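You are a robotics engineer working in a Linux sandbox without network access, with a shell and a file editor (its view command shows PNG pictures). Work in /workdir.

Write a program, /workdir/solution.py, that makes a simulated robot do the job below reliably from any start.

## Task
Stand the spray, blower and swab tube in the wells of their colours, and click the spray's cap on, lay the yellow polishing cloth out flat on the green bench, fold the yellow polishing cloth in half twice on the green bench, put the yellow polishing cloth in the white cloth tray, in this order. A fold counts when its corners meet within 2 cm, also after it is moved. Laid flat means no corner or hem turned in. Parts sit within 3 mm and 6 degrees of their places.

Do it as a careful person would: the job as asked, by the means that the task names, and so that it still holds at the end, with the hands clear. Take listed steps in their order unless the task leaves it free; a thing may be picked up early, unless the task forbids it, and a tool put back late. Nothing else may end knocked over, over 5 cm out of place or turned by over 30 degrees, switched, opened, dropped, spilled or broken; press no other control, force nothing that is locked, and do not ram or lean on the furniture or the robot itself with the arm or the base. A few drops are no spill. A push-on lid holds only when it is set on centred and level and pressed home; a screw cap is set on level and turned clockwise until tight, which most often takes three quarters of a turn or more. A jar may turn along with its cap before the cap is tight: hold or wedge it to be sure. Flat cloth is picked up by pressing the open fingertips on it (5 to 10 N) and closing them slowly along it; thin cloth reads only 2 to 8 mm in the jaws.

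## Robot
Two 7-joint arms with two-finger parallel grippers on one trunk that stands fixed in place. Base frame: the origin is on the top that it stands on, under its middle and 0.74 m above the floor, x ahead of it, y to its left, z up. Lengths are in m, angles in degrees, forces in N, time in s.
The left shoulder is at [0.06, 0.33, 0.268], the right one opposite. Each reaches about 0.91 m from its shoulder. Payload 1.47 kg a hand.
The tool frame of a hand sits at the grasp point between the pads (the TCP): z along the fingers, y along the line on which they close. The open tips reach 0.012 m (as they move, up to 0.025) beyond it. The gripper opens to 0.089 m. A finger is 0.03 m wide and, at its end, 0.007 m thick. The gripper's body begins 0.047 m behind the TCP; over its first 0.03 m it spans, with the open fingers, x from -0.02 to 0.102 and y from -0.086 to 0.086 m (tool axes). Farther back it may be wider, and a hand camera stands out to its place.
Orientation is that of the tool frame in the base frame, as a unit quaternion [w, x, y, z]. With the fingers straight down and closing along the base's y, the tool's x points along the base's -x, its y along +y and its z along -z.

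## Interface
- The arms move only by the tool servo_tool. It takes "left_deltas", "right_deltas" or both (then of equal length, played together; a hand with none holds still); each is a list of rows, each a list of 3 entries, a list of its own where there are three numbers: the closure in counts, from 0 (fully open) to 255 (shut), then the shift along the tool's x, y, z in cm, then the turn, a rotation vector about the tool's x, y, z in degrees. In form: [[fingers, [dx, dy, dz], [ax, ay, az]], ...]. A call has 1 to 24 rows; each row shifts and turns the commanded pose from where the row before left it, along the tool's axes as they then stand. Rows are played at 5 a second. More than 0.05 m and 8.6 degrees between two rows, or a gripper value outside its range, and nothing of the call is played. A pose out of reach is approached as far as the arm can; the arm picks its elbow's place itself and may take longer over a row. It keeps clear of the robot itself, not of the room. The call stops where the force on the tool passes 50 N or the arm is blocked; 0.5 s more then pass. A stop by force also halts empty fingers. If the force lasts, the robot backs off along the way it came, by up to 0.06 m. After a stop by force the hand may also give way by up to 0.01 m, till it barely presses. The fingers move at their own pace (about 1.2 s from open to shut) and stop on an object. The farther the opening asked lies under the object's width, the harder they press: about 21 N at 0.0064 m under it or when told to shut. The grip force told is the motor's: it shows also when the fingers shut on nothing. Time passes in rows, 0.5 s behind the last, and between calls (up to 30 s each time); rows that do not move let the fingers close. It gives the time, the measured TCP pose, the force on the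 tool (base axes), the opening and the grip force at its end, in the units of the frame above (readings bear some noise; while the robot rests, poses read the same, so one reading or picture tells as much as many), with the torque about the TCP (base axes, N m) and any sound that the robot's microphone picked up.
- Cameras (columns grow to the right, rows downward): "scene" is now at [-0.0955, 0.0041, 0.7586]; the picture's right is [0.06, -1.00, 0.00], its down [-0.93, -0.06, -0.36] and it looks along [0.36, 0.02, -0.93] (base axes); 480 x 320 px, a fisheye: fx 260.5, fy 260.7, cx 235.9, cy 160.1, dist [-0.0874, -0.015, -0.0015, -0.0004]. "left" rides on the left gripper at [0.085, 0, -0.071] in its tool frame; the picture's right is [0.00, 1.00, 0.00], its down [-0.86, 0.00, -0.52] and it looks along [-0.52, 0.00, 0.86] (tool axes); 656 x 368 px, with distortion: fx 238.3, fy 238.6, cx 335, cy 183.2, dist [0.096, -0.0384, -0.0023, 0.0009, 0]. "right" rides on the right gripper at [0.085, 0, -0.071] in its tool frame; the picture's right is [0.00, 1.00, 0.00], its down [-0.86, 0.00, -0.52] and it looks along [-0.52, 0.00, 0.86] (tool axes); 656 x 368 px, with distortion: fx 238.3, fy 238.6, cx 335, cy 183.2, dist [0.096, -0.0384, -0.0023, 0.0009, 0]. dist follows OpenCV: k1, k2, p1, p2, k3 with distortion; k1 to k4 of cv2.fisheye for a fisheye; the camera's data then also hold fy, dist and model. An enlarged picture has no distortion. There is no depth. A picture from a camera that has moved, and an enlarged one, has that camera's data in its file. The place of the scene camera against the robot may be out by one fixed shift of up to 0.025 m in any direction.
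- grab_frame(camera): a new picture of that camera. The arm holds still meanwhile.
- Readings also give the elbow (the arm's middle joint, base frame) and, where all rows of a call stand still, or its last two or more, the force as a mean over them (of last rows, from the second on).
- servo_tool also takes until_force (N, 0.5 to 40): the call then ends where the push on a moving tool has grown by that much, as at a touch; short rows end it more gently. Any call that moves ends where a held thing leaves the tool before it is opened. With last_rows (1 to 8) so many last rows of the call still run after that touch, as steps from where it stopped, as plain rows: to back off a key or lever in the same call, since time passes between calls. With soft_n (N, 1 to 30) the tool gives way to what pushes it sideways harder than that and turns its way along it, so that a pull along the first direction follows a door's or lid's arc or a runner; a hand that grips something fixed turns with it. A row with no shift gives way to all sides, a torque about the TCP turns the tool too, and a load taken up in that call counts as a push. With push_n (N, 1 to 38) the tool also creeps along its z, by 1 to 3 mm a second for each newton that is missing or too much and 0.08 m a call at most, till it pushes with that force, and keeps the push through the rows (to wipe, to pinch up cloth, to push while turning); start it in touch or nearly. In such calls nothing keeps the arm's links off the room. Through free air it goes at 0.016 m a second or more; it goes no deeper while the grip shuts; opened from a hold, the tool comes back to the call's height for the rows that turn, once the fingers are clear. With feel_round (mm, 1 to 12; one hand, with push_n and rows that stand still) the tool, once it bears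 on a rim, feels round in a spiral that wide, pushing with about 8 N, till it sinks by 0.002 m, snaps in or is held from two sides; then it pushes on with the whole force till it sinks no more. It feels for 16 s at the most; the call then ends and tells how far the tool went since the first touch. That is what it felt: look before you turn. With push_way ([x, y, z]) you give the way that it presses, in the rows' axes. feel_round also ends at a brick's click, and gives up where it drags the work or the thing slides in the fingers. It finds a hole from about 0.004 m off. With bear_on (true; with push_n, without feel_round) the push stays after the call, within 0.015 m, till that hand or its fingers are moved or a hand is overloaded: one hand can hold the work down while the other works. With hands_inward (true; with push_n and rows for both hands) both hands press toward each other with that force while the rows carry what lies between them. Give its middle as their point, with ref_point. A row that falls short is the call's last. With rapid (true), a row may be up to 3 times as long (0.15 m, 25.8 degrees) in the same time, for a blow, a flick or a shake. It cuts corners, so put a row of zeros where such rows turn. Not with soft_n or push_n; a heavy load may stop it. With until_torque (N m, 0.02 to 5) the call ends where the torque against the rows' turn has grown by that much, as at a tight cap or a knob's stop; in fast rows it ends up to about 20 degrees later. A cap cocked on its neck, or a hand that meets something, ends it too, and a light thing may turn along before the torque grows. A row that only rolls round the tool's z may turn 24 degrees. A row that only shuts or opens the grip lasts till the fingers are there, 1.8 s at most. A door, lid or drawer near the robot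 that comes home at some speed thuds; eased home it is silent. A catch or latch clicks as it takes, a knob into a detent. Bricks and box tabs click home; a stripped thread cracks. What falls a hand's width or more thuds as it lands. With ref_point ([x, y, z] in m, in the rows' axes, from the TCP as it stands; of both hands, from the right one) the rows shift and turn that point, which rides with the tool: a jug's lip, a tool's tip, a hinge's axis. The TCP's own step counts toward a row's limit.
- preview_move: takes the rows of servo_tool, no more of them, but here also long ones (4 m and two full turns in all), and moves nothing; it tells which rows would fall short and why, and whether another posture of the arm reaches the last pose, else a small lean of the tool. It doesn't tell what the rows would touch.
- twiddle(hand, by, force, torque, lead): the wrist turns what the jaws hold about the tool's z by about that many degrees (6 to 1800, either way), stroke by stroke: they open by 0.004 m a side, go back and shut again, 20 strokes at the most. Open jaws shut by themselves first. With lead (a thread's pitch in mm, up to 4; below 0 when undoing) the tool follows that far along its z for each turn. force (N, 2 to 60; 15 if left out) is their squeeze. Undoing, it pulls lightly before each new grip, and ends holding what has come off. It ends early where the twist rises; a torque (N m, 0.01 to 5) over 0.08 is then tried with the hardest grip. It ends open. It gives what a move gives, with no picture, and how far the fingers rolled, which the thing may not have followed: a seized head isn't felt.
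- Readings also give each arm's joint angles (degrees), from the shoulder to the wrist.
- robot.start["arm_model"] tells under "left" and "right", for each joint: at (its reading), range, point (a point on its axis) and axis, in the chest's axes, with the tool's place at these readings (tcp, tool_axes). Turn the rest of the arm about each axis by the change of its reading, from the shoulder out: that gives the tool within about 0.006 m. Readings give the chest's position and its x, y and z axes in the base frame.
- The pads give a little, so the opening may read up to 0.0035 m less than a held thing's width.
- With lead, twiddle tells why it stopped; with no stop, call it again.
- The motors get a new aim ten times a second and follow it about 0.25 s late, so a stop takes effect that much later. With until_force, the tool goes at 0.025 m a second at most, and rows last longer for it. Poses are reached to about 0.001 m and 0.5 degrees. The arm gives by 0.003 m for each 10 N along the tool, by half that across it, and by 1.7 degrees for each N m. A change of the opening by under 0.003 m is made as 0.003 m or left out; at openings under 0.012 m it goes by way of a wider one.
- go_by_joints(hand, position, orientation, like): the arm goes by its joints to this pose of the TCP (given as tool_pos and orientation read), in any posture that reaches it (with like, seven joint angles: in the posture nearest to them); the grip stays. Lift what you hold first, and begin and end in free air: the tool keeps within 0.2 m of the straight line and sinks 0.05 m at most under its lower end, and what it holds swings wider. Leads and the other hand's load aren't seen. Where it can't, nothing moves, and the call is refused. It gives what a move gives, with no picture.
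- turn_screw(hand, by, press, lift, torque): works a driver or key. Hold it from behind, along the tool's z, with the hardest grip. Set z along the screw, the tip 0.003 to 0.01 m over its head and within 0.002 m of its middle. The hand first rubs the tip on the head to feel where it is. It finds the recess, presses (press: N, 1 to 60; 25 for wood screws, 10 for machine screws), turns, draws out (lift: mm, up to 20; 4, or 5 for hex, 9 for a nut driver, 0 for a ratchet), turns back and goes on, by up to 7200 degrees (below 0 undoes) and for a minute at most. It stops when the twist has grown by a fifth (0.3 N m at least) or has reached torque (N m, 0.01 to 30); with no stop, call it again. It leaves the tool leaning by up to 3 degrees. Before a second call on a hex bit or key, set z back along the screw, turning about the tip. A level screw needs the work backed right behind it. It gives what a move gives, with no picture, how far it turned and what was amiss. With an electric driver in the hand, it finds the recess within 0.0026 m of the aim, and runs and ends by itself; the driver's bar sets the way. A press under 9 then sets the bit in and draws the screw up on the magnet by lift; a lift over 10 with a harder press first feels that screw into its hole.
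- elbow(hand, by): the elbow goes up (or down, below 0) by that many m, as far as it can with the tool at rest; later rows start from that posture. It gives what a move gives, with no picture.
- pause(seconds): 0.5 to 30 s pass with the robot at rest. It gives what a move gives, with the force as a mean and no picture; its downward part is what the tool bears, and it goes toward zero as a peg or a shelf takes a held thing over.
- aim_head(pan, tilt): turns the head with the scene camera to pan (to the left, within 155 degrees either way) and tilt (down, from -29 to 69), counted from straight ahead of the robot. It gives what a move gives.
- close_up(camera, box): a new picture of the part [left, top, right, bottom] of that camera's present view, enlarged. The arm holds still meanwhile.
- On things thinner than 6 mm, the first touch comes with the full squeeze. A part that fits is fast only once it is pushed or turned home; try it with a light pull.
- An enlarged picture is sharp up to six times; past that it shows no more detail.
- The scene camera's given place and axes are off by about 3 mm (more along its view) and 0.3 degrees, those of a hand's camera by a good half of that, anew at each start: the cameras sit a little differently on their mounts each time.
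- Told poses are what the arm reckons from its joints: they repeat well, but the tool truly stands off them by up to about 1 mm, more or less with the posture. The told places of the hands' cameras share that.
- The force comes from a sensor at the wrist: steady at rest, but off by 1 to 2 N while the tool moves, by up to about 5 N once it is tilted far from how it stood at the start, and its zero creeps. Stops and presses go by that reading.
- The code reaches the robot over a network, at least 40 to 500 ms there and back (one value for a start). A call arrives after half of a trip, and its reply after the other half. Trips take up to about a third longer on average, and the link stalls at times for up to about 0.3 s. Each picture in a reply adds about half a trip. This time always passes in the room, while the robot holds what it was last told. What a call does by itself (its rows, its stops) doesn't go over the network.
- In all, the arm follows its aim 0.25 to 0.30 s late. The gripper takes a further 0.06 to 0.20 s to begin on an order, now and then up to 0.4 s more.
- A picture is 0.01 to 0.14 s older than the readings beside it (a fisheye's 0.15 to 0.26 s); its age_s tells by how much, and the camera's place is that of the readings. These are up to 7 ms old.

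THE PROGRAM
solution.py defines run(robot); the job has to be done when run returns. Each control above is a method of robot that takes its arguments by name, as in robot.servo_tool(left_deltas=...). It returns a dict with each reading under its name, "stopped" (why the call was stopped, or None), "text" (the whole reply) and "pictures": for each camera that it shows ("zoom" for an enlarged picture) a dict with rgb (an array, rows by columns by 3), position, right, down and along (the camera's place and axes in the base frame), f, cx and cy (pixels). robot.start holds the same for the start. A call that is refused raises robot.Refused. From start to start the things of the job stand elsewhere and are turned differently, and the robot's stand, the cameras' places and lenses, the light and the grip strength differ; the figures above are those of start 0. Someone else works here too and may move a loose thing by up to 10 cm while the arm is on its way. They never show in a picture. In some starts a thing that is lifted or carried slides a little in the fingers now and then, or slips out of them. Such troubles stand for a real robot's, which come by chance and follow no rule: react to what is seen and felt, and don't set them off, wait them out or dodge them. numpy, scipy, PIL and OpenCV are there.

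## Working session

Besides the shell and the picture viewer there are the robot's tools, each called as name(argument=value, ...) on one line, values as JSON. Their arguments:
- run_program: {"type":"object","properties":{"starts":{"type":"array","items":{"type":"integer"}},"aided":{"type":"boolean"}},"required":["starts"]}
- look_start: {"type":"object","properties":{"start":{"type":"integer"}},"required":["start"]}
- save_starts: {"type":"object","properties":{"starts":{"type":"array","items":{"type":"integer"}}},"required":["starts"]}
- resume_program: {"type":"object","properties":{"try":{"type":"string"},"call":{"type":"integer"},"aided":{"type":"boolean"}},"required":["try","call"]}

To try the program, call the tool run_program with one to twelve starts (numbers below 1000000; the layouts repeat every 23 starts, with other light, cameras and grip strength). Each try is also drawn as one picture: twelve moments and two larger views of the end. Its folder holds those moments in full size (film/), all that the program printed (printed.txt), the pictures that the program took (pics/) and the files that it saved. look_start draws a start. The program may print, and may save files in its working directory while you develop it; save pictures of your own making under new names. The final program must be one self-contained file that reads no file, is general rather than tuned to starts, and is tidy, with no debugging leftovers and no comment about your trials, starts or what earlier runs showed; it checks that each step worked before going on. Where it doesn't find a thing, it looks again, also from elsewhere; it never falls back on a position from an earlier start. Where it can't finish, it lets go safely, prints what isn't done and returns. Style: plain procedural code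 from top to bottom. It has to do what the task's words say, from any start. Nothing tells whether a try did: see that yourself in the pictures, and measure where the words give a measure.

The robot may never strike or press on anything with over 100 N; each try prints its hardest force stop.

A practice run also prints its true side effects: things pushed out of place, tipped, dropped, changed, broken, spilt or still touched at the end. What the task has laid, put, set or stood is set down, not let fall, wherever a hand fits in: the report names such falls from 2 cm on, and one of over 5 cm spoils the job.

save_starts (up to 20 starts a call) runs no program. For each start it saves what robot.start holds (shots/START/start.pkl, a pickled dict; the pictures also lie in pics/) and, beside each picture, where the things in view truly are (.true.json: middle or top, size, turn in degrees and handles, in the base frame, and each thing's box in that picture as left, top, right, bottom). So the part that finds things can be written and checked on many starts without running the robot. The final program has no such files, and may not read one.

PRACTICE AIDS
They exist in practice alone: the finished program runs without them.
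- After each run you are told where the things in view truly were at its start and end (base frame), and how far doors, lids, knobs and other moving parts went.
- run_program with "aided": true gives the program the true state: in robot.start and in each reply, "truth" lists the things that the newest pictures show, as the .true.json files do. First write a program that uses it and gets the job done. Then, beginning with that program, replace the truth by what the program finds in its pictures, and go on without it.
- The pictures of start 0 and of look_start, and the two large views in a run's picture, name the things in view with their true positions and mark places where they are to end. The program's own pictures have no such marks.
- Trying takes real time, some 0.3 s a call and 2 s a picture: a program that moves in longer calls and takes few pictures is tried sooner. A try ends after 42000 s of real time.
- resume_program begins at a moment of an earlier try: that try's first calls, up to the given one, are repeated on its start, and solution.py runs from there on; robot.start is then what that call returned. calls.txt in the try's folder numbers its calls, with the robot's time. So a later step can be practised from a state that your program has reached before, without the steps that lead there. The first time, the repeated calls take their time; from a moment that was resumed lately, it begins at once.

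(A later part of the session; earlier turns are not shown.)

```bash
cd /workdir; wc -l src/*.py; cat src/e_cloth.py
```

```text
  265 src/a_core.py
  175 src/b_vision.py
  287 src/c_bench.py
  404 src/d_items.py
  531 src/e_cloth.py
  254 src/f_fold.py
   57 src/z_main.py
 1973 total


# ---------------------------------------------------------------- seeing the cloth

CLOTH = (0.29, 0.37)   # its short and its long side
THICKNESS = 0.001
CELL = 0.002           # the spacing of the points of its outline


def free_area():
    """The limits (near, far, right, left) of the bench's clear part, beside the tray and the rack."""
    top = cv2.morphologyEx(np.uint8(state["bench"]), cv2.MORPH_OPEN, np.ones((7, 7)))
    grid = bench_grid(0.005)
    beside = max(tray_parts(*state["tray"])[0][1][:, 1].max(), *(well[1] + 0.035 for well in state["wells"].values()))
    return 0.13, grid[top.sum(1) > 20, 0, 0].max(), beside, grid[0, top.sum(0) > 20, 1].max()


def cloth_outline(picture, z=0.003):
    """Evenly spaced points around the cloth, counterclockwise, or None."""
    grid = bench_grid(CELL)
    _, far, _, left = free_area()
    yellow = sample(picture["colour"]["yellow"], project(picture, grid + z * UP)) > 0.45
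    yellow &= (grid[..., 0] < far + 0.05) & (grid[..., 1] < left + 0.01) & (grid[..., 1] > state["tray"][1] - 0.2)
    borders, _ = cv2.findContours(cv2.morphologyEx(np.uint8(yellow), cv2.MORPH_OPEN, np.ones((3, 3))),
                                  cv2.RETR_EXTERNAL, cv2.CHAIN_APPROX_NONE)
    border = max(borders, key=cv2.contourArea, default=None)
    if border is None or cv2.contourArea(border) * CELL**2 < 0.006:
        return None
    points = ndimage.gaussian_filter1d(grid[border[:, 0, 1], border[:, 0, 0]], 1, axis=0, mode="wrap")
    points = points if area_of(points) > 0 else points[::-1]
    way = np.cumsum(norm(points - np.roll(points, 1, 0)))
    return np.transpose([np.interp(np.arange(0, way[-1], CELL), way, values, period=way[-1]) for values in points.T])


def area_of(points):
    return np.cross(points, np.roll(points, -1, 0))[:, 2].sum() / 2


def share_open(points):
    return area_of(points) / np.prod(CLOTH)


def look_at_cloth(*first):
    """The cloth's outline as seen from above; first are lookouts to try before the usual ones."""
    for hand, pose in first + (("left", (vec(0.48, 0.16, 0.42), downward(0, 5))),
                               ("right", (vec(0.40, -0.12, 0.40), downward(60, 15))),
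                               ("left", (vec(0.42, 0.10, 0.30), downward(-30, -15)))):
        points = cloth_outline(look_from(hand, pose))
        if points is not None:
            sharper = cloth_outline(close_up(hand, points, 20))
            return points if sharper is None else sharper
    raise Trouble("the cloth was not found")


def corner_near(picture, guess, u, v, z=0.003):
    """The corner within 4 cm of a guess whose hems run off along u and v, or None."""
    steps = np.arange(-0.04, 0.1, 0.001)
    grid = at_height(guess, z) + steps[:, None, None] * u + steps[:, None] * v
    yellow, bench = (sample(picture["colour"][name], project(picture, grid)) for name in ("yellow", "bench"))
    bench = np.maximum(bench, grid[..., 0] > free_area()[1])
    borders = [np.maximum(np.gradient(yellow, axis=axis), 0) * ndimage.maximum_filter(bench, 11) for axis in (0, 1)]
    runs = [np.cumsum(ndimage.gaussian_filter1d(border, 2, axis), 1 - axis) for axis, border in enumerate(borders)]
    hems = np.array([runs[0][:80, 50:130] - runs[0][:80, 5:85], runs[1][50:130, :80] - runs[1][5:85, :80]])
    best = np.unravel_index(np.argmax(np.sqrt(np.maximum(hems, 0)).sum(0)), (80, 80))
    return at_height(grid[best], 0) if hems[:, best[0], best[1]].min() > 1.2 else None


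def line_through(points):
    """The middle and the direction of a run of points, and how far they stray from that line."""
    middle = points.mean(0)
    way = np.linalg.svd(points - middle, full_matrices=False)[2][0]
    return middle, way * np.sign(way @ (points[-1] - points[0])), np.std((points - middle) @ cross(UP, way))


def find_tips(points):
    """The jutting spots of an outline, each with the ways of its two edges and how much it is like a true corner."""
    ahead, behind = np.roll(points, -8, 0) - points, points - np.roll(points, 8, 0)
    bend = np.degrees(np.arctan2(np.cross(behind, ahead)[:, 2], (behind * ahead).sum(1)))
    tips = []
    for index in np.flatnonzero((bend > 35) & (bend == ndimage.maximum_filter1d(bend, 19, mode="wrap"))):
        (_, onward, stray_a), (_, back, stray_b) = (
            line_through(points.take(index + way * np.arange(3, 19), 0, mode="wrap")) for way in (1, -1))
        angle = angle_about(UP, onward, back) % 360
        worth = (ramp(-abs(angle - 88), -50, -12) * (0.4 + 0.6 * ramp(bend[index], 45, 75))
                 * (0.5 + 0.5 * ramp(-max(stray_a, stray_b), -0.002, -0.0006)))
        tips.append(dict(index=index, point=points[index], onward=onward, back=back, angle=angle, worth=worth))
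    return tips


def fit_rectangle(points):
    """The corners of the four-sided figure whose sides follow the outline best, counterclockwise."""
    corners = np.c_[cv2.boxPoints(cv2.minAreaRect(np.float32(points[:, :2]))), np.zeros(4)]
    corners = corners if area_of(corners) > 0 else corners[::-1]
    sides = []
    for a, b in zip(corners, np.roll(corners, -1, 0)):
        along, depth = (points - a) @ (b - a) / norm(b - a) ** 2, (points - a) @ cross(UP, unit(b - a))
        edge = points[(np.abs(along - 0.5) < 0.42) & (depth < 0.045)]
        if len(edge) < 10:
            return corners
        sides.append(line_through(edge[np.argsort(edge @ (b - a))]))
    return np.array([a + u * cross(b - a, v)[2] / cross(u, v)[2]
                     for (a, u, _), (b, v, _) in zip(sides[-1:] + sides, sides)])


def shape_of(points):
    """The corners of the outline's rectangle, its sides' lengths, and how far the outline strays from it."""
    corners = fit_rectangle(points)
    polygon = np.float32(corners[:, :2])
    stray = max(abs(cv2.pointPolygonTest(polygon, point[:2].tolist(), True)) for point in points)
    missing = max(norm(points - corner).min() for corner in corners)
    return corners, norm(np.roll(corners, -1, 0) - corners), max(stray, missing)


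def unevenness(points, sides=CLOTH):
    """How far an outline is from a rectangle with these sides."""
    _, found, stray = shape_of(points)
    return max(stray, np.abs(np.sort(found) - np.repeat(sides, 2)).max())


def hems_of(corners):
    """The sides of a rectangle, each as a pair of tips."""
    tips = [dict(point=corners[k], onward=unit(corners[k - 3] - corners[k]), back=unit(corners[k - 1] - corners[k]))
            for k in range(4)]
    return list(zip(tips, tips[1:] + tips))


# ---------------------------------------------------------------- holding the cloth

PINCH = 0.036          # the opening with which flat cloth is pinched
OFF_HEM = 0.044        # how far inside a hem the inner finger stands then, so that the outer one bears on the hem
OFF_TIP = 0.037        # how far from a corner a hem is pinched to spread the cloth
OFF_CORNER = 0.025     # and to fold it
LOWER_LAG = 0.21       # how far the lower hem trails the hands when half of the cloth has been laid


def tips_of(hand):
    return pose_of(hand)[0] + FINGER_REACH * pose_of(hand)[1][:, 2]


def tips_at(point, axes):
    """The pose in which the shut fingertips are over a point, their lowest edge at its height."""
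    return point - FINGER_REACH * axes[:, 2] + (0.015 * abs(axes[2, 0]) + 0.007 * abs(axes[2, 1])) * UP, axes


def pinned(tip, axes, width, toward):
    """The pose in which one fingertip is at a point, and the other lies width away on the side of toward."""
    return tip - finger_reach(width) * axes[:, 2] + width / 2 * np.sign(axes[:, 1] @ toward) * axes[:, 1], axes


def leaning(hand, tips, yaw):
    """The pose with the fingertips at a point, the fingers as nearly straight down as the arm's reach allows."""
    out = at_height(tips - shoulder(hand), 0)
    reach = np.clip(norm(out), 0.235 + 0.42 * tips[2], 0.07 + np.sqrt(0.615**2 - tips[2] ** 2))
    lean = np.degrees(np.arcsin(np.clip((reach - norm(out)) / 0.247, -0.9, 0.9)))
    return tips_at(tips, turn(cross(UP, unit(out)), lean) @ downward(yaw))


def aloft(hand, pose):
    return leaning(hand, at_height(pose[0], TRAVEL_Z - 0.02), yaw_of(pose[1][:, 0]))


def arm_spheres(hand, pose):
    easy = posture(hand, pose)
    links = [link_spheres(shoulder(hand), easy[1]), link_spheres(easy[1], easy[2])] if easy else []
    return np.vstack([hand_spheres(pose, PINCH), *links])


def gap_between_arms(poses):
    a, b = (arm_spheres(hand, poses[hand]) for hand in HANDS)
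    return (norm(a[:, None, :3] - b[:, :3]) - a[:, None, 3] - b[:, 3]).min()


def is_clear(waypoints):
    """Whether the hands can go through waypoints in easy postures, clear of each other and of the bench's things."""
    posts, alone = bench_posts(), len(waypoints[0]) == 1
    for hand in waypoints[0]:
        if clearance(hand, [point[hand] for point in waypoints], PINCH, posts, alone=alone) < 0.004:
            return False
    return alone or all(gap_between_arms({hand: between(a[hand], b[hand], share) for hand in HANDS}) > 0.025
                        for a, b in zip(waypoints, waypoints[1:]) for share in (0.25, 0.5, 0.75, 1))


def poses_at(grips, middle, yaw, half):
    """The poses of hands that hold the cloth on a line; grips tells each hand's end of it and its own turn from it."""
    return {hand: leaning(hand, middle + end * half * heading(yaw), yaw + own) for hand, (end, own) in grips.items()}


def through(grips, stations):
    """Waypoints through stations (middle, yaw, half), close enough together to follow their curve."""
    waypoints = []
    for a, b in zip(stations, stations[1:]):
        swept = wrap(b[1] - a[1])
        count = 1 + int(max(norm(b[0] - a[0]) / 0.07, abs(swept) / 15))
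        waypoints += [poses_at(grips, a[0] + share * (b[0] - a[0]), a[1] + share * swept, a[2] + share * (b[2] - a[2]))
                      for share in np.arange(count) / count]
    return waypoints + [poses_at(grips, *stations[-1])]


def landing(hem, way):
    """The points through which the fingertips bring a held hem down on a point, facing the yaw way."""
    profile = ((0.03, 0.04), (-0.005, 0.022), (-0.004, 0.013), (0, 0.005))
    return [hem - (OFF_HEM + behind) * heading(way) + z * UP for behind, z in profile]


def laying(grips, half, way, length, hem):
    """The waypoints that draw hanging cloth along the yaw way till its held hem lies at a point, or None.

    Its lower edge is first swept flat over the bench, lest it roll under."""
    near, _, right, _ = free_area()
    hang = length - OFF_HEM
    for run_up in (0.1, 0.07, 0.04, 0.01, -0.02):
        profile = ((run_up + 0.04, hang + 0.022), (run_up + 0.02, hang + 0.005), (0.2 * run_up - 0.03, hang - 0.04))
        points = [hem - (length + behind) * heading(way) + z * UP for behind, z in profile] + landing(hem, way)
        waypoints = through(grips, [(point, way + 90, half) for point in points])
        if points[0][0] > near + 0.02 and points[0][1] > right + half and is_clear(waypoints):
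            return waypoints
    return None


def lower_hem():
    """The middle of the place for the lower hem: along x, up to the far edge, where the left hand can get under it."""
    _, far, right, _ = free_area()
    return vec(far - 0.018 - CLOTH[1] / 2, max(right + 0.08, far - 0.555), 0)


def laying_half(grips, half, way, back):
    """The waypoints that sweep the lower half of the hanging cloth onto the bench, underside up, and then turn back
    over it through the points back; or None."""
    hang = CLOTH[0] - OFF_HEM
    profile = ((-0.08, hang + 0.02), (0.075, hang - 0.03), (LOWER_LAG, 0.09))
    points = [lower_hem() - ahead * heading(way) + z * UP for ahead, z in profile] + back
    waypoints = through(grips, [(point, way + 90, half) for point in points])
    return waypoints if is_clear(waypoints) else None


def descent(poses):
    """The waypoints in which the hands come down to these poses from travel height, one after the other."""
    return [{hand: pose if k < down else aloft(hand, pose) for k, (hand, pose) in enumerate(poses.items())}
            for down in range(len(poses) + 1)]


def lifting(grips, middle, yaw, half, hung, way):
    """The waypoints that lift a held edge to the point hung, turned to face along the yaw way."""
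    return through(grips, [(at_height(middle, 0.3 * hung[2]), yaw, half),
                           (at_height(middle, min(hung[2], 0.24)), yaw, half), (hung, way + 90, half)])


def plan_hold(spots, way, hung, lay, halves=()):
    """How hands can pinch their spots, hang the cloth at the point hung and lay it down facing the yaw way, or None.

    A spot is (point, way of the held edge, end of that edge); lay(grips, half, way) plans the laying."""
    (first, edge, _), (last, _, _) = (pick(spots.values(), key=lambda spot: spot[2]) for pick in (min, max))
    middle, yaw, half = (first + last) / 2, yaw_of(last - first if len(spots) == 2 else edge), norm(last - first) / 2
    for turns in itertools.product((0, 180), repeat=len(spots)):
        grips = {hand: (spots[hand][2], own) for hand, own in zip(spots, turns)}
        poses = {hand: pinned(point + 0.003 * UP, downward(yaw_of(edge) + grips[hand][1]), PINCH, cross(edge, UP))
                 for hand, (point, edge, _) in spots.items()}
        lift = lifting(grips, middle, yaw, half, hung, way)
        if is_clear(descent(poses) + lift) and all(lay(grips, max(half, wide), way) for wide in halves or [half]):
            return dict(spots=spots, poses=poses, grips=grips, lift=lift, hung=hung, half=half, way=way, lay=lay)
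    return None


def first_plan(plans):
    plan = next(filter(None, plans), None)
    if plan is None:
        raise Trouble("there is no room to take the cloth")
    return plan


def has_cloth(hands):
    return all(reading(hand, "width") > THICKNESS for hand in hands)


def hover_over(poses):
    """Brings the hands to travel height over these poses."""
    for count, hand in enumerate(sorted(poses)):
        (swing if count else send_alone)(hand, aloft(hand, poses[hand]))


def touch_down(hand, pose):
    """Brings the shut fingertips down to a pose."""
    hover_over({hand: pose})
    state["opening"][hand] = 0
    move({hand: shifted(pose, 0.03 * UP)})
    glide({hand: pose}, step=0.007)


def pinch(hand, point, out, yaw, width=PINCH):
    """Pins the cloth at a point with one finger, and sweeps the other up to it from the side of out.

    Returns whether it has taken cloth."""
    def pose(opening, z):
        return pinned(at_height(point, z), downward(yaw), opening, out)
    state["opening"][hand] = width
    move({hand: pose(width, 0.04)}, step=0.03)
    set_opening([hand], width)
    glide({hand: pose(width, 0.012)}, {hand: pose(width, 0.003)}, step=0.007)
    play({hand: [pose_of(hand)] * 4}, push_n=7, bear_on=True)
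    z, openings = pose_of(hand)[0][2] - pose(width, 0)[0][2], np.r_[np.linspace(width, 0.012, 9), [0] * 4]
    play({hand: [pose(opening, z) for opening in openings]}, openings, push_n=7)
    if reading(hand, "width") > 1.8 * THICKNESS:
        return True
    let_go([hand], out)
    return False


def draw(waypoints, step=0.025):
    """Carries the cloth through waypoints, and makes sure that the hands still have it."""
    raise_elbows(waypoints[0])
    move(*waypoints, step=step)
    if not has_cloth(waypoints[0]):
        raise Trouble("the cloth slipped from the fingers")


def higher(hands, z):
    return {hand: shifted(pose_of(hand), z * UP) for hand in hands}


def nearer(poses, distance):
    """The hands' poses, each shifted toward the other by this distance, or by less where the arms would meet."""
    if len(poses) == 1:
        return poses
    across = unit(at_height(poses["right"][0] - poses["left"][0], 0))
    distance = min(distance, gap_between_arms(poses) / 2 - 0.007)
    return {hand: shifted(pose, SIDE[hand] * distance * across) for hand, pose in poses.items()}


def let_go(hands, way, opening=PINCH + 0.003):
    """Draws the leading fingers away; where the hands are level and low, pressed down to smooth the pinch out.

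    Then lifts the hands a little, nearer together lest the cloth cling to them."""
    widths = np.r_[[0] * 3, np.linspace(0.012, opening, 9), [opening] * 2]
    for hand in hands:
        tips, axes = tips_of(hand), pose_of(hand)[1]
        press = dict(push_n=5) if tips[2] < 0.01 and abs(axes[2, 1]) < 0.02 else {}
        play({hand: [shifted(pinned(tips, axes, width, way), (not press) * width * abs(axes[2, 1]) * UP)
                     for width in widths]}, widths, **press)
    glide(higher(hands, 0.005), nearer(higher(hands, 0.035), 0.012), step=0.01)


def lift_off(hands):
    """Takes the empty hands up to travel height, and feels whether the cloth still ties them together."""
    for _ in range(3):
        set_opening(hands, 0.05)
        raise_elbows(hands)
        glide(nearer({hand: aloft(hand, pose_of(hand)) for hand in hands}, 0.015))
        if len(hands) == 1 or not glide(nearer(higher(hands, 0), -0.045), step=0.01, until_force=5):
            return
        glide(nearer(higher(hands, -0.12), 0.045), step=0.02)
    raise Trouble("the cloth clings to the fingers")


def set_down(hands):
    """Takes empty hands out of the way, lowers whatever cloth the others still hold to the bench, and lets go."""
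    near, far, right, left = free_area()
    holding = [hand for hand in hands if has_cloth([hand]) and state["opening"][hand] == 0]
    empty = [hand for hand in hands if hand not in holding]
    if empty:
        set_opening(empty, PINCH)
    for hand in empty:
        park(hand)
    if holding:
        middle = np.mean([tips_of(hand) for hand in holding], 0)
        shift = np.clip(middle, (near + 0.2, right + 0.12 * len(holding), 0.012), (far - 0.15, left - 0.2, 0.012))
        shift = (shift - middle) * (1 if middle[2] > 0.05 else UP)
        poses = {hand: leaning(hand, tips_of(hand) + shift, yaw_of(pose_of(hand)[1][:, 0])) for hand in holding}
        glide(nearer(poses, 0.01), step=0.03)
        let_go(holding, np.zeros(3))
        lift_off(holding)


def stretch(grips, middle, yaw, half):
    """Draws the hands apart till the cloth between them is taut. Returns half their distance."""
    apart = [poses_at(grips, middle, yaw, wider) for wider in np.linspace(half, 0.235, 8)]
    if not glide(*apart, step=0.01, until_force=2.5):
        raise Trouble("the cloth slipped from the fingers")
    return norm(tips_of("left") - tips_of("right")) / 2


# ---------------------------------------------------------------- spreading the cloth

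def corner_pinch(tip, end, inset=OFF_TIP):
    """Where to pinch a tip at the first (-1) or the last (1) end of a hem, and that hem's counterclockwise way."""
    hem = tip["onward"] if end < 0 else -tip["back"]
    return tip["point"] - end * inset * hem + OFF_HEM * cross(UP, hem), hem, end


def rank_pairs(points, released):
    """Pairs of tips in counterclockwise order, with first those most likely to be the two ends of one hem."""
    ranked = []
    for a, b in itertools.permutations(find_tips(points), 2):
        chord = b["point"] - a["point"]
        edge = points.take(range(a["index"], b["index"] + len(points) * (b["index"] < a["index"])), 0, mode="wrap")
        if norm(chord) > 0.23 and len(edge) < 0.56 * len(points):
            straight = ramp(-np.abs((edge - a["point"]) @ cross(UP, unit(chord))).max(), -0.06, -0.015)
            side = max(ramp(-abs(norm(chord) - length + 0.008), -0.05, -0.015) for length in CLOTH)
            again = sum(any(norm(tip["point"] - spot) < 0.09 for spot in released) for tip in (a, b))
            ranked.append((a["worth"] + b["worth"] + side * (0.4 + 0.6 * straight) + 2 * min(norm(chord), 0.42)
                           - (0, 0.2, 0.9 if share_open(points) > 0.65 else np.inf)[again], a, b))
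    ranked.sort(key=lambda pair: -pair[0])
    return [(a, b) for worth, a, b in ranked if worth > max(1.3, ranked[0][0] - 0.7)]


def spreading(grips, half, way):
    """The waypoints that lay the whole cloth down along the yaw way, or None."""
    _, far, right, left = free_area()
    width = 2 * (half + OFF_TIP)
    length = np.interp(width, (0.1, 0.3, 0.35, 0.4, 0.46), (0.43, CLOTH[1], CLOTH[0], CLOTH[0], 0.24))
    middle = vec(far - 0.03 - (max(width, 0.32) if way % 180 else length) / 2, (right + left) / 2 - 0.01, 0)
    return laying(grips, half, way, length, middle + length / 2 * heading(way))


def spread_plans(points, released, afresh):
    """Ways to take the cloth, the best first: by two tips, else by one, which draws it out for the next round.

    With afresh, cloth that is still doubled is taken by one tip. It is always laid down with the outer fingers
    leading, so that its hem is not left turned in."""
    _, _, right, left = free_area()
    hung = vec(0.4, (right + left) / 2 - 0.04, 0.34)
    pairs = [] if afresh and share_open(points) < 0.65 else rank_pairs(points, released)
    for a, b in pairs + (hems_of(fit_rectangle(points)) if share_open(points) > 0.8 else []):
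        options = [({"right": corner_pinch(a, -1), "left": corner_pinch(b, 1)}, 0),
                   ({"left": corner_pinch(a, -1), "right": corner_pinch(b, 1)}, 180)]
        for spots, way in options[::1 if a["point"][1] < b["point"][1] else -1]:
            yield plan_hold(spots, way, hung, spreading, [side / 2 - OFF_TIP for side in CLOTH])
    tips = sorted(find_tips(points), key=lambda tip: -tip["worth"] - 4 * norm(tip["point"] - points.mean(0)))
    for (hand, way), tip, end in itertools.product((("left", 90), ("right", 0), ("right", -90)), tips, (-1, 1)):
        yield plan_hold({hand: corner_pinch(tip, end)}, way, hung + 0.1 * UP, spreading)


def long_hem_plans(points, inset, lay):
    """Ways to take the flat cloth by both ends of a long hem, and to hang it over the place for the lower hem."""
    hems = sorted(hems_of(fit_rectangle(points)), key=lambda hem: -norm(hem[0]["point"] - hem[1]["point"]))[:2]
    hems.sort(key=lambda hem: -hem[0]["onward"] @ [1, -1, 0])
    for (a, b), (first, last) in itertools.product(hems, (HANDS, HANDS[::-1])):
        spots = {first: corner_pinch(a, -1, inset), last: corner_pinch(b, 1, inset)}
        yield plan_hold(spots, -90, lower_hem() + [0, -0.05, CLOTH[0]], lay)


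def turning_over(grips, half, way):
    """The waypoints that lay the lower half underside up and leave its hem bare, to be taken next; or None."""
    return laying_half(grips, half, way, landing(lower_hem() - 0.1 * heading(way), way))


def hang_and_lay(plan):
    """Carries out a plan to take the cloth up and lay it down. Returns where the hands let it go."""
    grips, way, half = plan["grips"], plan["way"], plan["half"]
    hover_over(plan["poses"])
    for hand, (point, hem, _) in plan["spots"].items():
        out, yaw = cross(hem, UP), yaw_of(hem) + grips[hand][1]
        if not (pinch(hand, point, out, yaw) or pinch(hand, point + 0.008 * out, out, yaw, PINCH + 0.006)):
            raise Trouble("the fingers missed the cloth")
    draw(plan["lift"])
    half = half and stretch(grips, plan["hung"], way + 90, half)
    draw(first_plan(plan["lay"](grips, half + more, way) for more in (0, 0.002, 0.004)))
    released = [at_height(tips_of(hand), 0) for hand in grips]
    let_go(grips, heading(way))
    lift_off(grips)
    return released


def look_at_corner(tip):
    """How far the cloth falls short of a corner, and how broad its tip is there.

    It is seen from straight above: from aside, a curl would hide that."""
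    corner, out = tip["point"], -unit(tip["onward"] + tip["back"])
    asides = (0, 50, -50, 100, -100, 150, -150)
    for off, hand, tilt, aside in itertools.product((0.001, 0.04, 0.08, 0.2), HANDS, (10, 30), asides):
        axes = downward(yaw_of(corner - shoulder(hand)) + aside, tilt)
        above = corner + 0.34 * UP - axes @ state["mount"]["right"]["position"]
        pose = unfolded(hand, (above, axes))
        if norm(pose[0] - above) < off and clearance(hand, [pose], OPEN, bench_posts()) > 0.01:
            look_from(hand, pose)
            points = cloth_outline(close_up(hand, corner + np.c_[0.1 * CIRCLE, 0 * CIRCLE[:, 0]]))
            if points is not None:
                outermost = points[points @ out > (points @ out).max() - 0.004]
                return norm(points - corner).min(), np.ptp(outermost @ cross(UP, out))
    raise Trouble("a corner of the cloth could not be seen")


def stroke_out(tip, short):
    """Pins the cloth inside a dog-ear with one finger, and strokes the dog-ear open with the other."""
    out, depth = -unit(tip["onward"] + tip["back"]), min(2 * short + 0.018, 0.07)
    for hand, own in itertools.product(HANDS, (90, -90)):
        pose = tips_at(tip["point"] - depth * out + 0.004 * UP, downward(yaw_of(out) + own))
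        if is_clear([{hand: shifted(pose, depth * out)}, {hand: pose}, {hand: aloft(hand, pose)}]):
            touch_down(hand, pose)
            let_go([hand], out, depth + 0.004)
            return


def smooth_corners(points, broadest):
    """Strokes out the corners that are turned in. Returns the cloth's outline then, and whether all lie open.

    Its crease may leave a stroked corner curled up a little, with a tip that looks up to this broad."""
    all_open = True
    for corner in fit_rectangle(points):
        for strokes in range(3):
            tip, _ = min(hems_of(fit_rectangle(points)), key=lambda hem: norm(hem[0]["point"] - corner))
            short, breadth = look_at_corner(tip)
            is_open = short < 0.01 + 0.002 * strokes and breadth < (broadest if strokes else 0.019)
            if is_open or strokes == 2:
                break
            stroke_out(tip, max(short, breadth / 2 - 0.002))
            points = look_at_cloth()
        all_open = all_open and is_open
    return points, all_open


def spread_cloth(next_plans):
    """Lays the cloth out flat, and turns it over where something stays turned under.

    Returns the first of next_plans(outline), the ways to take it up from there."""
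    released, near_misses = [], 0
    for count in range(20):
        points, turn_over = look_at_cloth(), False
        if unevenness(points) < 0.03:
            points, smooth = smooth_corners(points, 0.025 + 0.001 * np.clip(near_misses - 3, 0, 4))
            if smooth and unevenness(points) < 0.012 + 0.001 * min(near_misses, 4) and any(next_plans(points)):
                return first_plan(next_plans(points))
            near_misses += 1
            turn_over = not smooth or near_misses % 4 == 0
        plan = first_plan(itertools.chain(long_hem_plans(points, OFF_TIP, turning_over) if turn_over else [],
                                          spread_plans(points, released, afresh=count % 7 == 6)))
        try:
            released = hang_and_lay(plan)
        except Trouble:
            released = [point for point, _, _ in plan["spots"].values()]
            set_down(plan["grips"])
    raise Trouble("the cloth could not be laid out flat")
```

```bash
cd /workdir; cat src/f_fold.py src/z_main.py
```

```text
# ---------------------------------------------------------------- the first fold

def take_corner(hand, spot, own):
    """Looks at a corner of the flat cloth from close by, and scoops up its hem beside it."""
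    point, hem, end = spot
    out = cross(hem, UP)
    for _ in range(3):
        move({hand: leaning(hand, at_height(point, 0.09), yaw_of(hem) + own)})
        guess = point + end * OFF_CORNER * hem + OFF_HEM * out
        corner = corner_near(photograph(hand), guess, -end * hem, -out)
        if corner is None or norm(at_height(corner - guess, 0)) > 0.025:
            raise Trouble("the cloth's corner is not where it was")
        if pinch(hand, point + at_height(corner - guess, 0), out, yaw_of(hem) + own):
            return
    raise Trouble("the fingers missed the cloth")


def laying_over(grips, half, middle, yaw):
    """The waypoints that bring the held hem down on the lower hem, which runs through middle along yaw."""
    points = [middle - 0.1 * heading(yaw - 90) + 0.075 * UP] + landing(middle + 0.002 * heading(yaw - 90), yaw - 90)
    return through(grips, [(point, yaw, half) for point in points])


def turning_back(grips, half, way):
    """The waypoints that lay the lower half and stop where its corners are in sight, or None."""
    back = [lower_hem() - ahead * heading(way) + z * UP for ahead, z in ((0.15, 0.087), (0.1, 0.075))]
    return laying_half(grips, half, way, back) if is_clear(laying_over(grips, half, lower_hem(), way + 90)) else None


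def fold_plans(points):
    return long_hem_plans(points, OFF_CORNER, turning_back)


def fold_lengthwise(plan):
    """Hangs the flat cloth by a long hem, lays its lower half on the bench, and lays the upper half back over that."""
    grips, way = plan["grips"], plan["way"]
    hover_over(plan["poses"])
    for hand, (_, own) in grips.items():
        take_corner(hand, plan["spots"][hand], own)
    first, last = (tips_of(hand) for hand in grips)
    half = max(norm(last - first) / 2 - 0.001, CLOTH[1] / 2 - OFF_CORNER - 0.004)
    draw(lifting(grips, (first + last) / 2, yaw_of(last - first), half, plan["hung"], way))
    draw(first_plan([turning_back(grips, half, way)]))
    along = heading(way + 90)
    first, last = (corner_near(photograph(hand), lower_hem() + end * (half + OFF_CORNER) * along, -end * along,
                               -heading(way), 0.002) for hand, (end, _) in grips.items())
    if first is None or last is None or abs(norm(last - first) - CLOTH[1]) > 0.025:
        raise Trouble("the cloth's lower half did not lie flat")
    draw(laying_over(grips, half, (first + last) / 2, yaw_of(last - first)), step=0.015)
    let_go(grips, heading(yaw_of(last - first) - 90))
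    lift_off(grips)


# ---------------------------------------------------------------- the second fold

OVERHANG = 0.019       # how far the strip is slid over the bench's edge, to be taken by its faces
OFF_SIDE = 0.07        # how far from its open corner the strip's end is taken
IN_JAWS = 0.011        # and how far from that end


def insist(is_neat):
    """Gives up a fold that is not neat, unless this is the last attempt."""
    doubt = "the cloth's corners may not meet"
    if not is_neat and state["attempts"]:
        raise Trouble(doubt)
    if not is_neat and doubt not in state["doubts"]:
        state["doubts"].append(doubt)


def check_outline(points, layers):
    insist(unevenness(points, (CLOTH[0] / 2 + 0.002, 2.05 * CLOTH[1] / layers)) < 0.018)


def look_at_folded(layers):
    """The corners of the folded cloth, counterclockwise from the near open one. Makes sure that its outline is neat."""
    points = look_at_cloth(("left", (lower_hem() + [0.12, 0.07, 0.3], downward(0, 10))))
    check_outline(points, layers)
    corners = fit_rectangle(points)
    return np.roll(corners, -np.argmin(corners @ [1, 1, 0]), 0) * [1, 1, 0]


def border_inside(corners, index, depth):
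    """The strongest step in brightness deeper than this inside a corner, as the border of a short top layer makes.

    A border that cuts across the corner, as that of a dog-ear does, counts at a lesser depth."""
    corner = corners[index] + 0.003 * UP
    way = unit(unit(corners[index - 1] - corner) + unit(corners[index - 3] - corner))
    picture = close_up("left", corner + 0.015 * way + np.c_[0.035 * CIRCLE, 0 * CIRCLE[:, 0]], 2)
    light = cv2.GaussianBlur(np.log(picture["rgb"][..., :2].sum(2, dtype=np.float32) + 1), (0, 0), picture["f"] / 650)
    steps = []
    for aside in range(-45, 46, 15):
        across, least = turn(UP, aside) @ way, depth if abs(aside) == 45 else 0.75 * depth
        middles = corner + np.arange(least, 0.04, 0.0005)[:, None, None] * way
        lines = middles + np.linspace(-0.007, 0.007, 21)[:, None] * cross(UP, across)
        outer, inner = (sample(light, project(picture, lines + s * 0.0008 * across)).mean(1) for s in (-1, 1))
        steps.append((inner - outer).max())
    return max(steps)


def check_fold(layers):
    """Makes sure that the top layer reaches the corners under it. Returns the folded cloth's corners."""
    corners = look_at_folded(layers)
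    for index in (0, 1) if layers == 2 else (1,):
        insist(border_inside(corners, index, 0.016 if layers == 2 else 0.022) < 0.035)
    return corners


def bench_edge(picture, y):
    """Where the bench's far edge is in x, as a picture shows it on both sides of y."""
    x, across = np.meshgrid(free_area()[1] + np.arange(-0.03, 0.03, 0.0005), y + np.linspace(-0.2, 0.2, 41))
    bench = sample(picture["colour"]["bench"], project(picture, np.stack([x, across, 0 * x], -1)))
    clear = (bench[:, :20].min(1) > 0.5) & (bench[:, -20:].max(1) < 0.5)
    if clear.sum() < 3:
        raise Trouble("the bench's edge was not found")
    return x[0, 0] + 0.0005 * np.median((bench[clear] > 0.3).sum(1))


def slide(corners, distance, inside):
    """Slides the folded cloth along its first crease, by a fingertip that far inside it."""
    along = unit(corners[2] - corners[3])
    spot = (corners[2] - (0.025 + max(distance, 0.02)) * along if distance > 0 else corners[3] + 0.07 * along)
    pose = tips_at(spot - inside * cross(UP, along) + 0.004 * UP, downward(yaw_of(along) - 90))
    touch_down("left", pose)
    play({"left": [shifted(pose, share * distance * along) for share in np.r_[0, 0, np.linspace(0, 1, 11)]]}, push_n=3)
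    glide({"left": shifted(pose_of("left"), 0.04 * UP)}, step=0.02)


def end_pose(tip, along, lean, width=0):
    """The pose in which the left hand leans out along the strip, with its far fingertip at a point."""
    return pinned(tip, turn(cross(UP, along), lean) @ downward(yaw_of(along) - 90), width, -along)


def end_route(origin, along, stations):
    """Waypoints for a held end through stations (ahead of origin, height, lean), leaning less where reach is short."""
    return [{"left": first_plan(pose for pose in (end_pose(origin + ahead * along + z * UP, along, less)
                                                  for less in range(lean, -60, -3))
                                if all(posture("left", shifted(pose, more * along)) for more in (0, 0.01)))}
            for ahead, z, lean in stations]


def far_end(corners):
    """Where the folded cloth's far end is to be taken, the cloth's way along, and how far it overhangs the edge."""
    along = unit(corners[1] - corners[0] + corners[2] - corners[3])
    end = corners[1] + OFF_SIDE * unit(corners[2] - corners[1])
    return end, along, (end[0] - state["edge"]) / along[0]


def left_at_edge(corners):
    """Whether cloth still lies at the bench's edge, now that the end has been lifted."""
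    x, y = np.meshgrid(state["edge"] + np.arange(-0.01, 0.025, 0.002), np.linspace(corners[1][1], corners[2][1], 40))
    picture = photograph("left")
    return (sample(picture["colour"]["yellow"], project(picture, np.stack([x, y, 0 * x], -1))) > 0.45).mean() > 0.12


def clamp_end(corners, layers, bite):
    """Raises a finger under the overhanging end, shuts the other on it and lifts. Returns whether all layers came."""
    end, along, _ = far_end(corners)
    spot = end - bite * along

    def path(lean):
        deep = 0.007 - 0.086 * np.sin(np.radians(lean))
        return [{"left": end_pose(spot + out * along + z * UP, along, lean, 0.086)}
                for out, z in ((0.031, 0.03), (0.031, deep), (0.002, deep), (0, -0.008), (0, 0.002))]
    lean = first_plan(lean for lean in (25, 22, 19, 16) if all(posture("left", way["left"]) for way in path(lean)))
    hover_over(path(lean)[0])
    state["opening"]["left"] = 0.086
    move(path(lean)[0])
    move(path(lean)[1], step=0.012)
    move(*path(lean)[2:], step=0.005)
    widths = np.r_[np.linspace(0.086, 0.036, 5), np.linspace(0.032, 0.012, 6), [0] * 4]
    heights = np.interp(widths, (0.012, 0.034, 0.086), (0.009, 0.004, 0.002))
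    play({"left": [end_pose(spot + z * UP, along, lean, width) for z, width in zip(heights, widths)]}, widths)
    if -0.7 < reading("left", "width") / THICKNESS - layers < 3.5:
        move(*end_route(spot, along, ((-0.01, 0.035, 20), (-0.045, 0.07, 15))), step=0.02)
        if not left_at_edge(corners):
            return True
        move(*end_route(spot, along, ((-0.01, 0.035, 20), (0, 0.006, 25))), step=0.015)
    let_go(["left"], along)
    return False


def take_end(corners, layers):
    """Slides the folded cloth over the bench's edge and takes all layers of that end.

    An end that hangs over too far, or that the fingers missed, is first drawn back to straighten it. After a miss
    it is taken deeper, since some layers may end short. Returns the cloth's corners and how deep it is held."""
    state["edge"], misses = bench_edge(photograph("left"), corners[1][1]), 0
    for _ in range(14):
        overhang, deeper = far_end(corners)[2], misses % 3 > 0
        short = OVERHANG + 0.003 * deeper - overhang
        if 0.004 > short > -0.005:
            bite = min(IN_JAWS + 0.006 * deeper, overhang - 0.004)
            if clamp_end(corners, layers, bite):
                return corners, bite
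            misses += 1
        slide(corners, short + 0.001 if short >= 0.004 else -0.035, 0.012 if layers == 2 else CLOTH[0] / 4)
        corners = look_at_folded(layers)
    raise Trouble("the folded cloth's end could not be taken")


def fold_crosswise(corners):
    """Hangs the strip by its far end, draws the other end up over the bench's edge, and lays the held end on that.

    So all four corners come to lie by the edge, where the packet can be taken by them."""
    corners, bite = take_end(corners, 2)
    origin, along, hang = vec(state["edge"], far_end(corners)[0][1], 0), heading(0), CLOTH[1] - bite - 0.003
    lag = hang - 0.005
    draw(end_route(origin, along, (
        (-0.06, 0.11, 10), (-0.15, 0.28, 0), (-0.15, hang + 0.03, 0), (0.04, hang + 0.025, 0), (0.04, hang - 0.04, 0),
        (-0.03, hang - 0.055, 0), (-0.15, 0.22, -10), (0.07 - lag, 0.09, -15), (0.02 - lag, 0.05, -15),
        (-lag, 0.05, -15), (0.04 - lag, 0.075, -10), (-0.22, 0.088, 0), (-0.12, 0.075, 12), (-0.07, 0.055, 20))))
    corner = corner_near(photograph("left"), origin + [-0.007, -OFF_SIDE, 0], -along, cross(UP, along))
    if corner is None or norm(corner - origin - [-0.007, -OFF_SIDE, 0]) > 0.036:
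        raise Trouble("the strip's lower half did not lie well")
    goal = corner + [-bite - 0.006, OFF_SIDE, 0]
    draw(end_route(goal, along, ((-0.014, 0.04, 22), (0.002, 0.024, 25), (0, 0.008, 25))), step=0.015)
    let_go(["left"], along)


# ---------------------------------------------------------------- stowing the cloth

def look_at_tray():
    """Finds the tray anew. Returns the outline of the cloth, where that is in view."""
    x, y, _ = state["tray"]
    picture = look_from("right", (vec(x + 0.07, y, 0.26), downward(0, 5)))
    tray = find_tray(picture)
    state["tray"] = state["tray"] if tray is None else tray
    return cloth_outline(picture, TRAY_FLOOR + 0.004)


def stow_cloth(corners):
    """Takes the packet by the end where its corners are, so that they stay together, and lays it in the tray."""
    corners, bite = take_end(corners, 4)
    end, along, _ = far_end(corners)
    start = end - bite * along
    hang = ((start - corners) @ along).max()
    x, y, yaw = state["tray"]
    way = heading(wrap(2 * yaw) / 2)
    goal = vec(x, y, TRAY_FLOOR) + turn(UP, yaw_of(way) - yaw_of(along)) @ (start - corners.mean(0) - 0.01 * along)
    draw(end_route(start, along, ((-0.06, 0.14, 0), (-0.12, hang + 0.05, 0)))
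         + end_route(goal, way, ((-hang, hang + 0.05, 0), (-hang, hang + 0.005, 0), (0.05 - hang, hang - 0.03, 0),
                                 (-0.04, 0.08, 10), (-0.003, 0.035, 20), (0, 0.007, 25))), step=0.02)
    let_go(["left"], way, 0.022)


def check_stowed():
    """Makes sure that the packet lies in the tray, and is still neat."""
    points = look_at_tray()
    x, y, yaw = state["tray"]
    if points is None or np.any(np.abs((points - [x, y, 0]) @ turn(UP, yaw))[:, :2] > TRAY_HALF[:2]):
        raise Trouble("the cloth does not lie in the tray")
    check_outline(points, 4)


# ---------------------------------------------------------------- the job

def let_go_safely():
    """Sets down whatever the hands hold."""
    for hand in HANDS:
        if state["opening"][hand] == 0 and reading(hand, "width") > 0.009:
            position, axes = pose_of(hand)
            glide({hand: (at_height(position, FINGER_REACH), axes)}, step=0.005, until_force=4)
            set_opening([hand], min(reading(hand, "width") + 0.014, OPEN))
    holding = [hand for hand in HANDS if state["opening"][hand] == 0 and has_cloth([hand])]
    if holding:
        set_down(holding)


def attempt(step, *arguments):
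    """Runs a step. Returns what went wrong, or None."""
    try:
        step(*arguments)
        return None
    except (Trouble, ValueError, LookupError, cv2.error) as trouble:
        if step is not let_go_safely:
            attempt(let_go_safely)
        return str(trouble)


def do_cloth():
    fold_lengthwise(spread_cloth(fold_plans))
    fold_crosswise(check_fold(2))
    look_at_tray()
    stow_cloth(check_fold(4))
    check_stowed()


def run(robot):
    state.update(robot=robot, pose={}, mount={}, bench_colour={}, things={}, done=[], wells=None, tray=None,
                 bench=False, clicked=False, doubts=[], opening=dict.fromkeys(HANDS, OPEN))
    take_readings(robot.start)
    undone = {"the job": attempt(survey_bench)}
    if not undone["the job"]:
        for name in 3 * list(THINGS):
            if name not in state["done"] and (name != "cap" or "spray" in state["done"]):
                undone[f"putting the {name} in its place"] = attempt(put_home, name)
        if "spray" not in state["done"]:
            undone["putting the cap in its place"] = "the spray is not in its well"
        for state["attempts"] in range(5, -1, -1):
            undone["folding and stowing the cloth"] = attempt(do_cloth)
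            if not undone["folding and stowing the cloth"]:
                break
    for hand in HANDS:
        undone[f"taking the {hand} hand clear"] = attempt(park, hand)
    for step, reason in undone.items():
        if reason:
            print(f"Not done: {step}, as {reason}.")
    for doubt in state["doubts"]:
        print(f"Not sure: {doubt}.")
```

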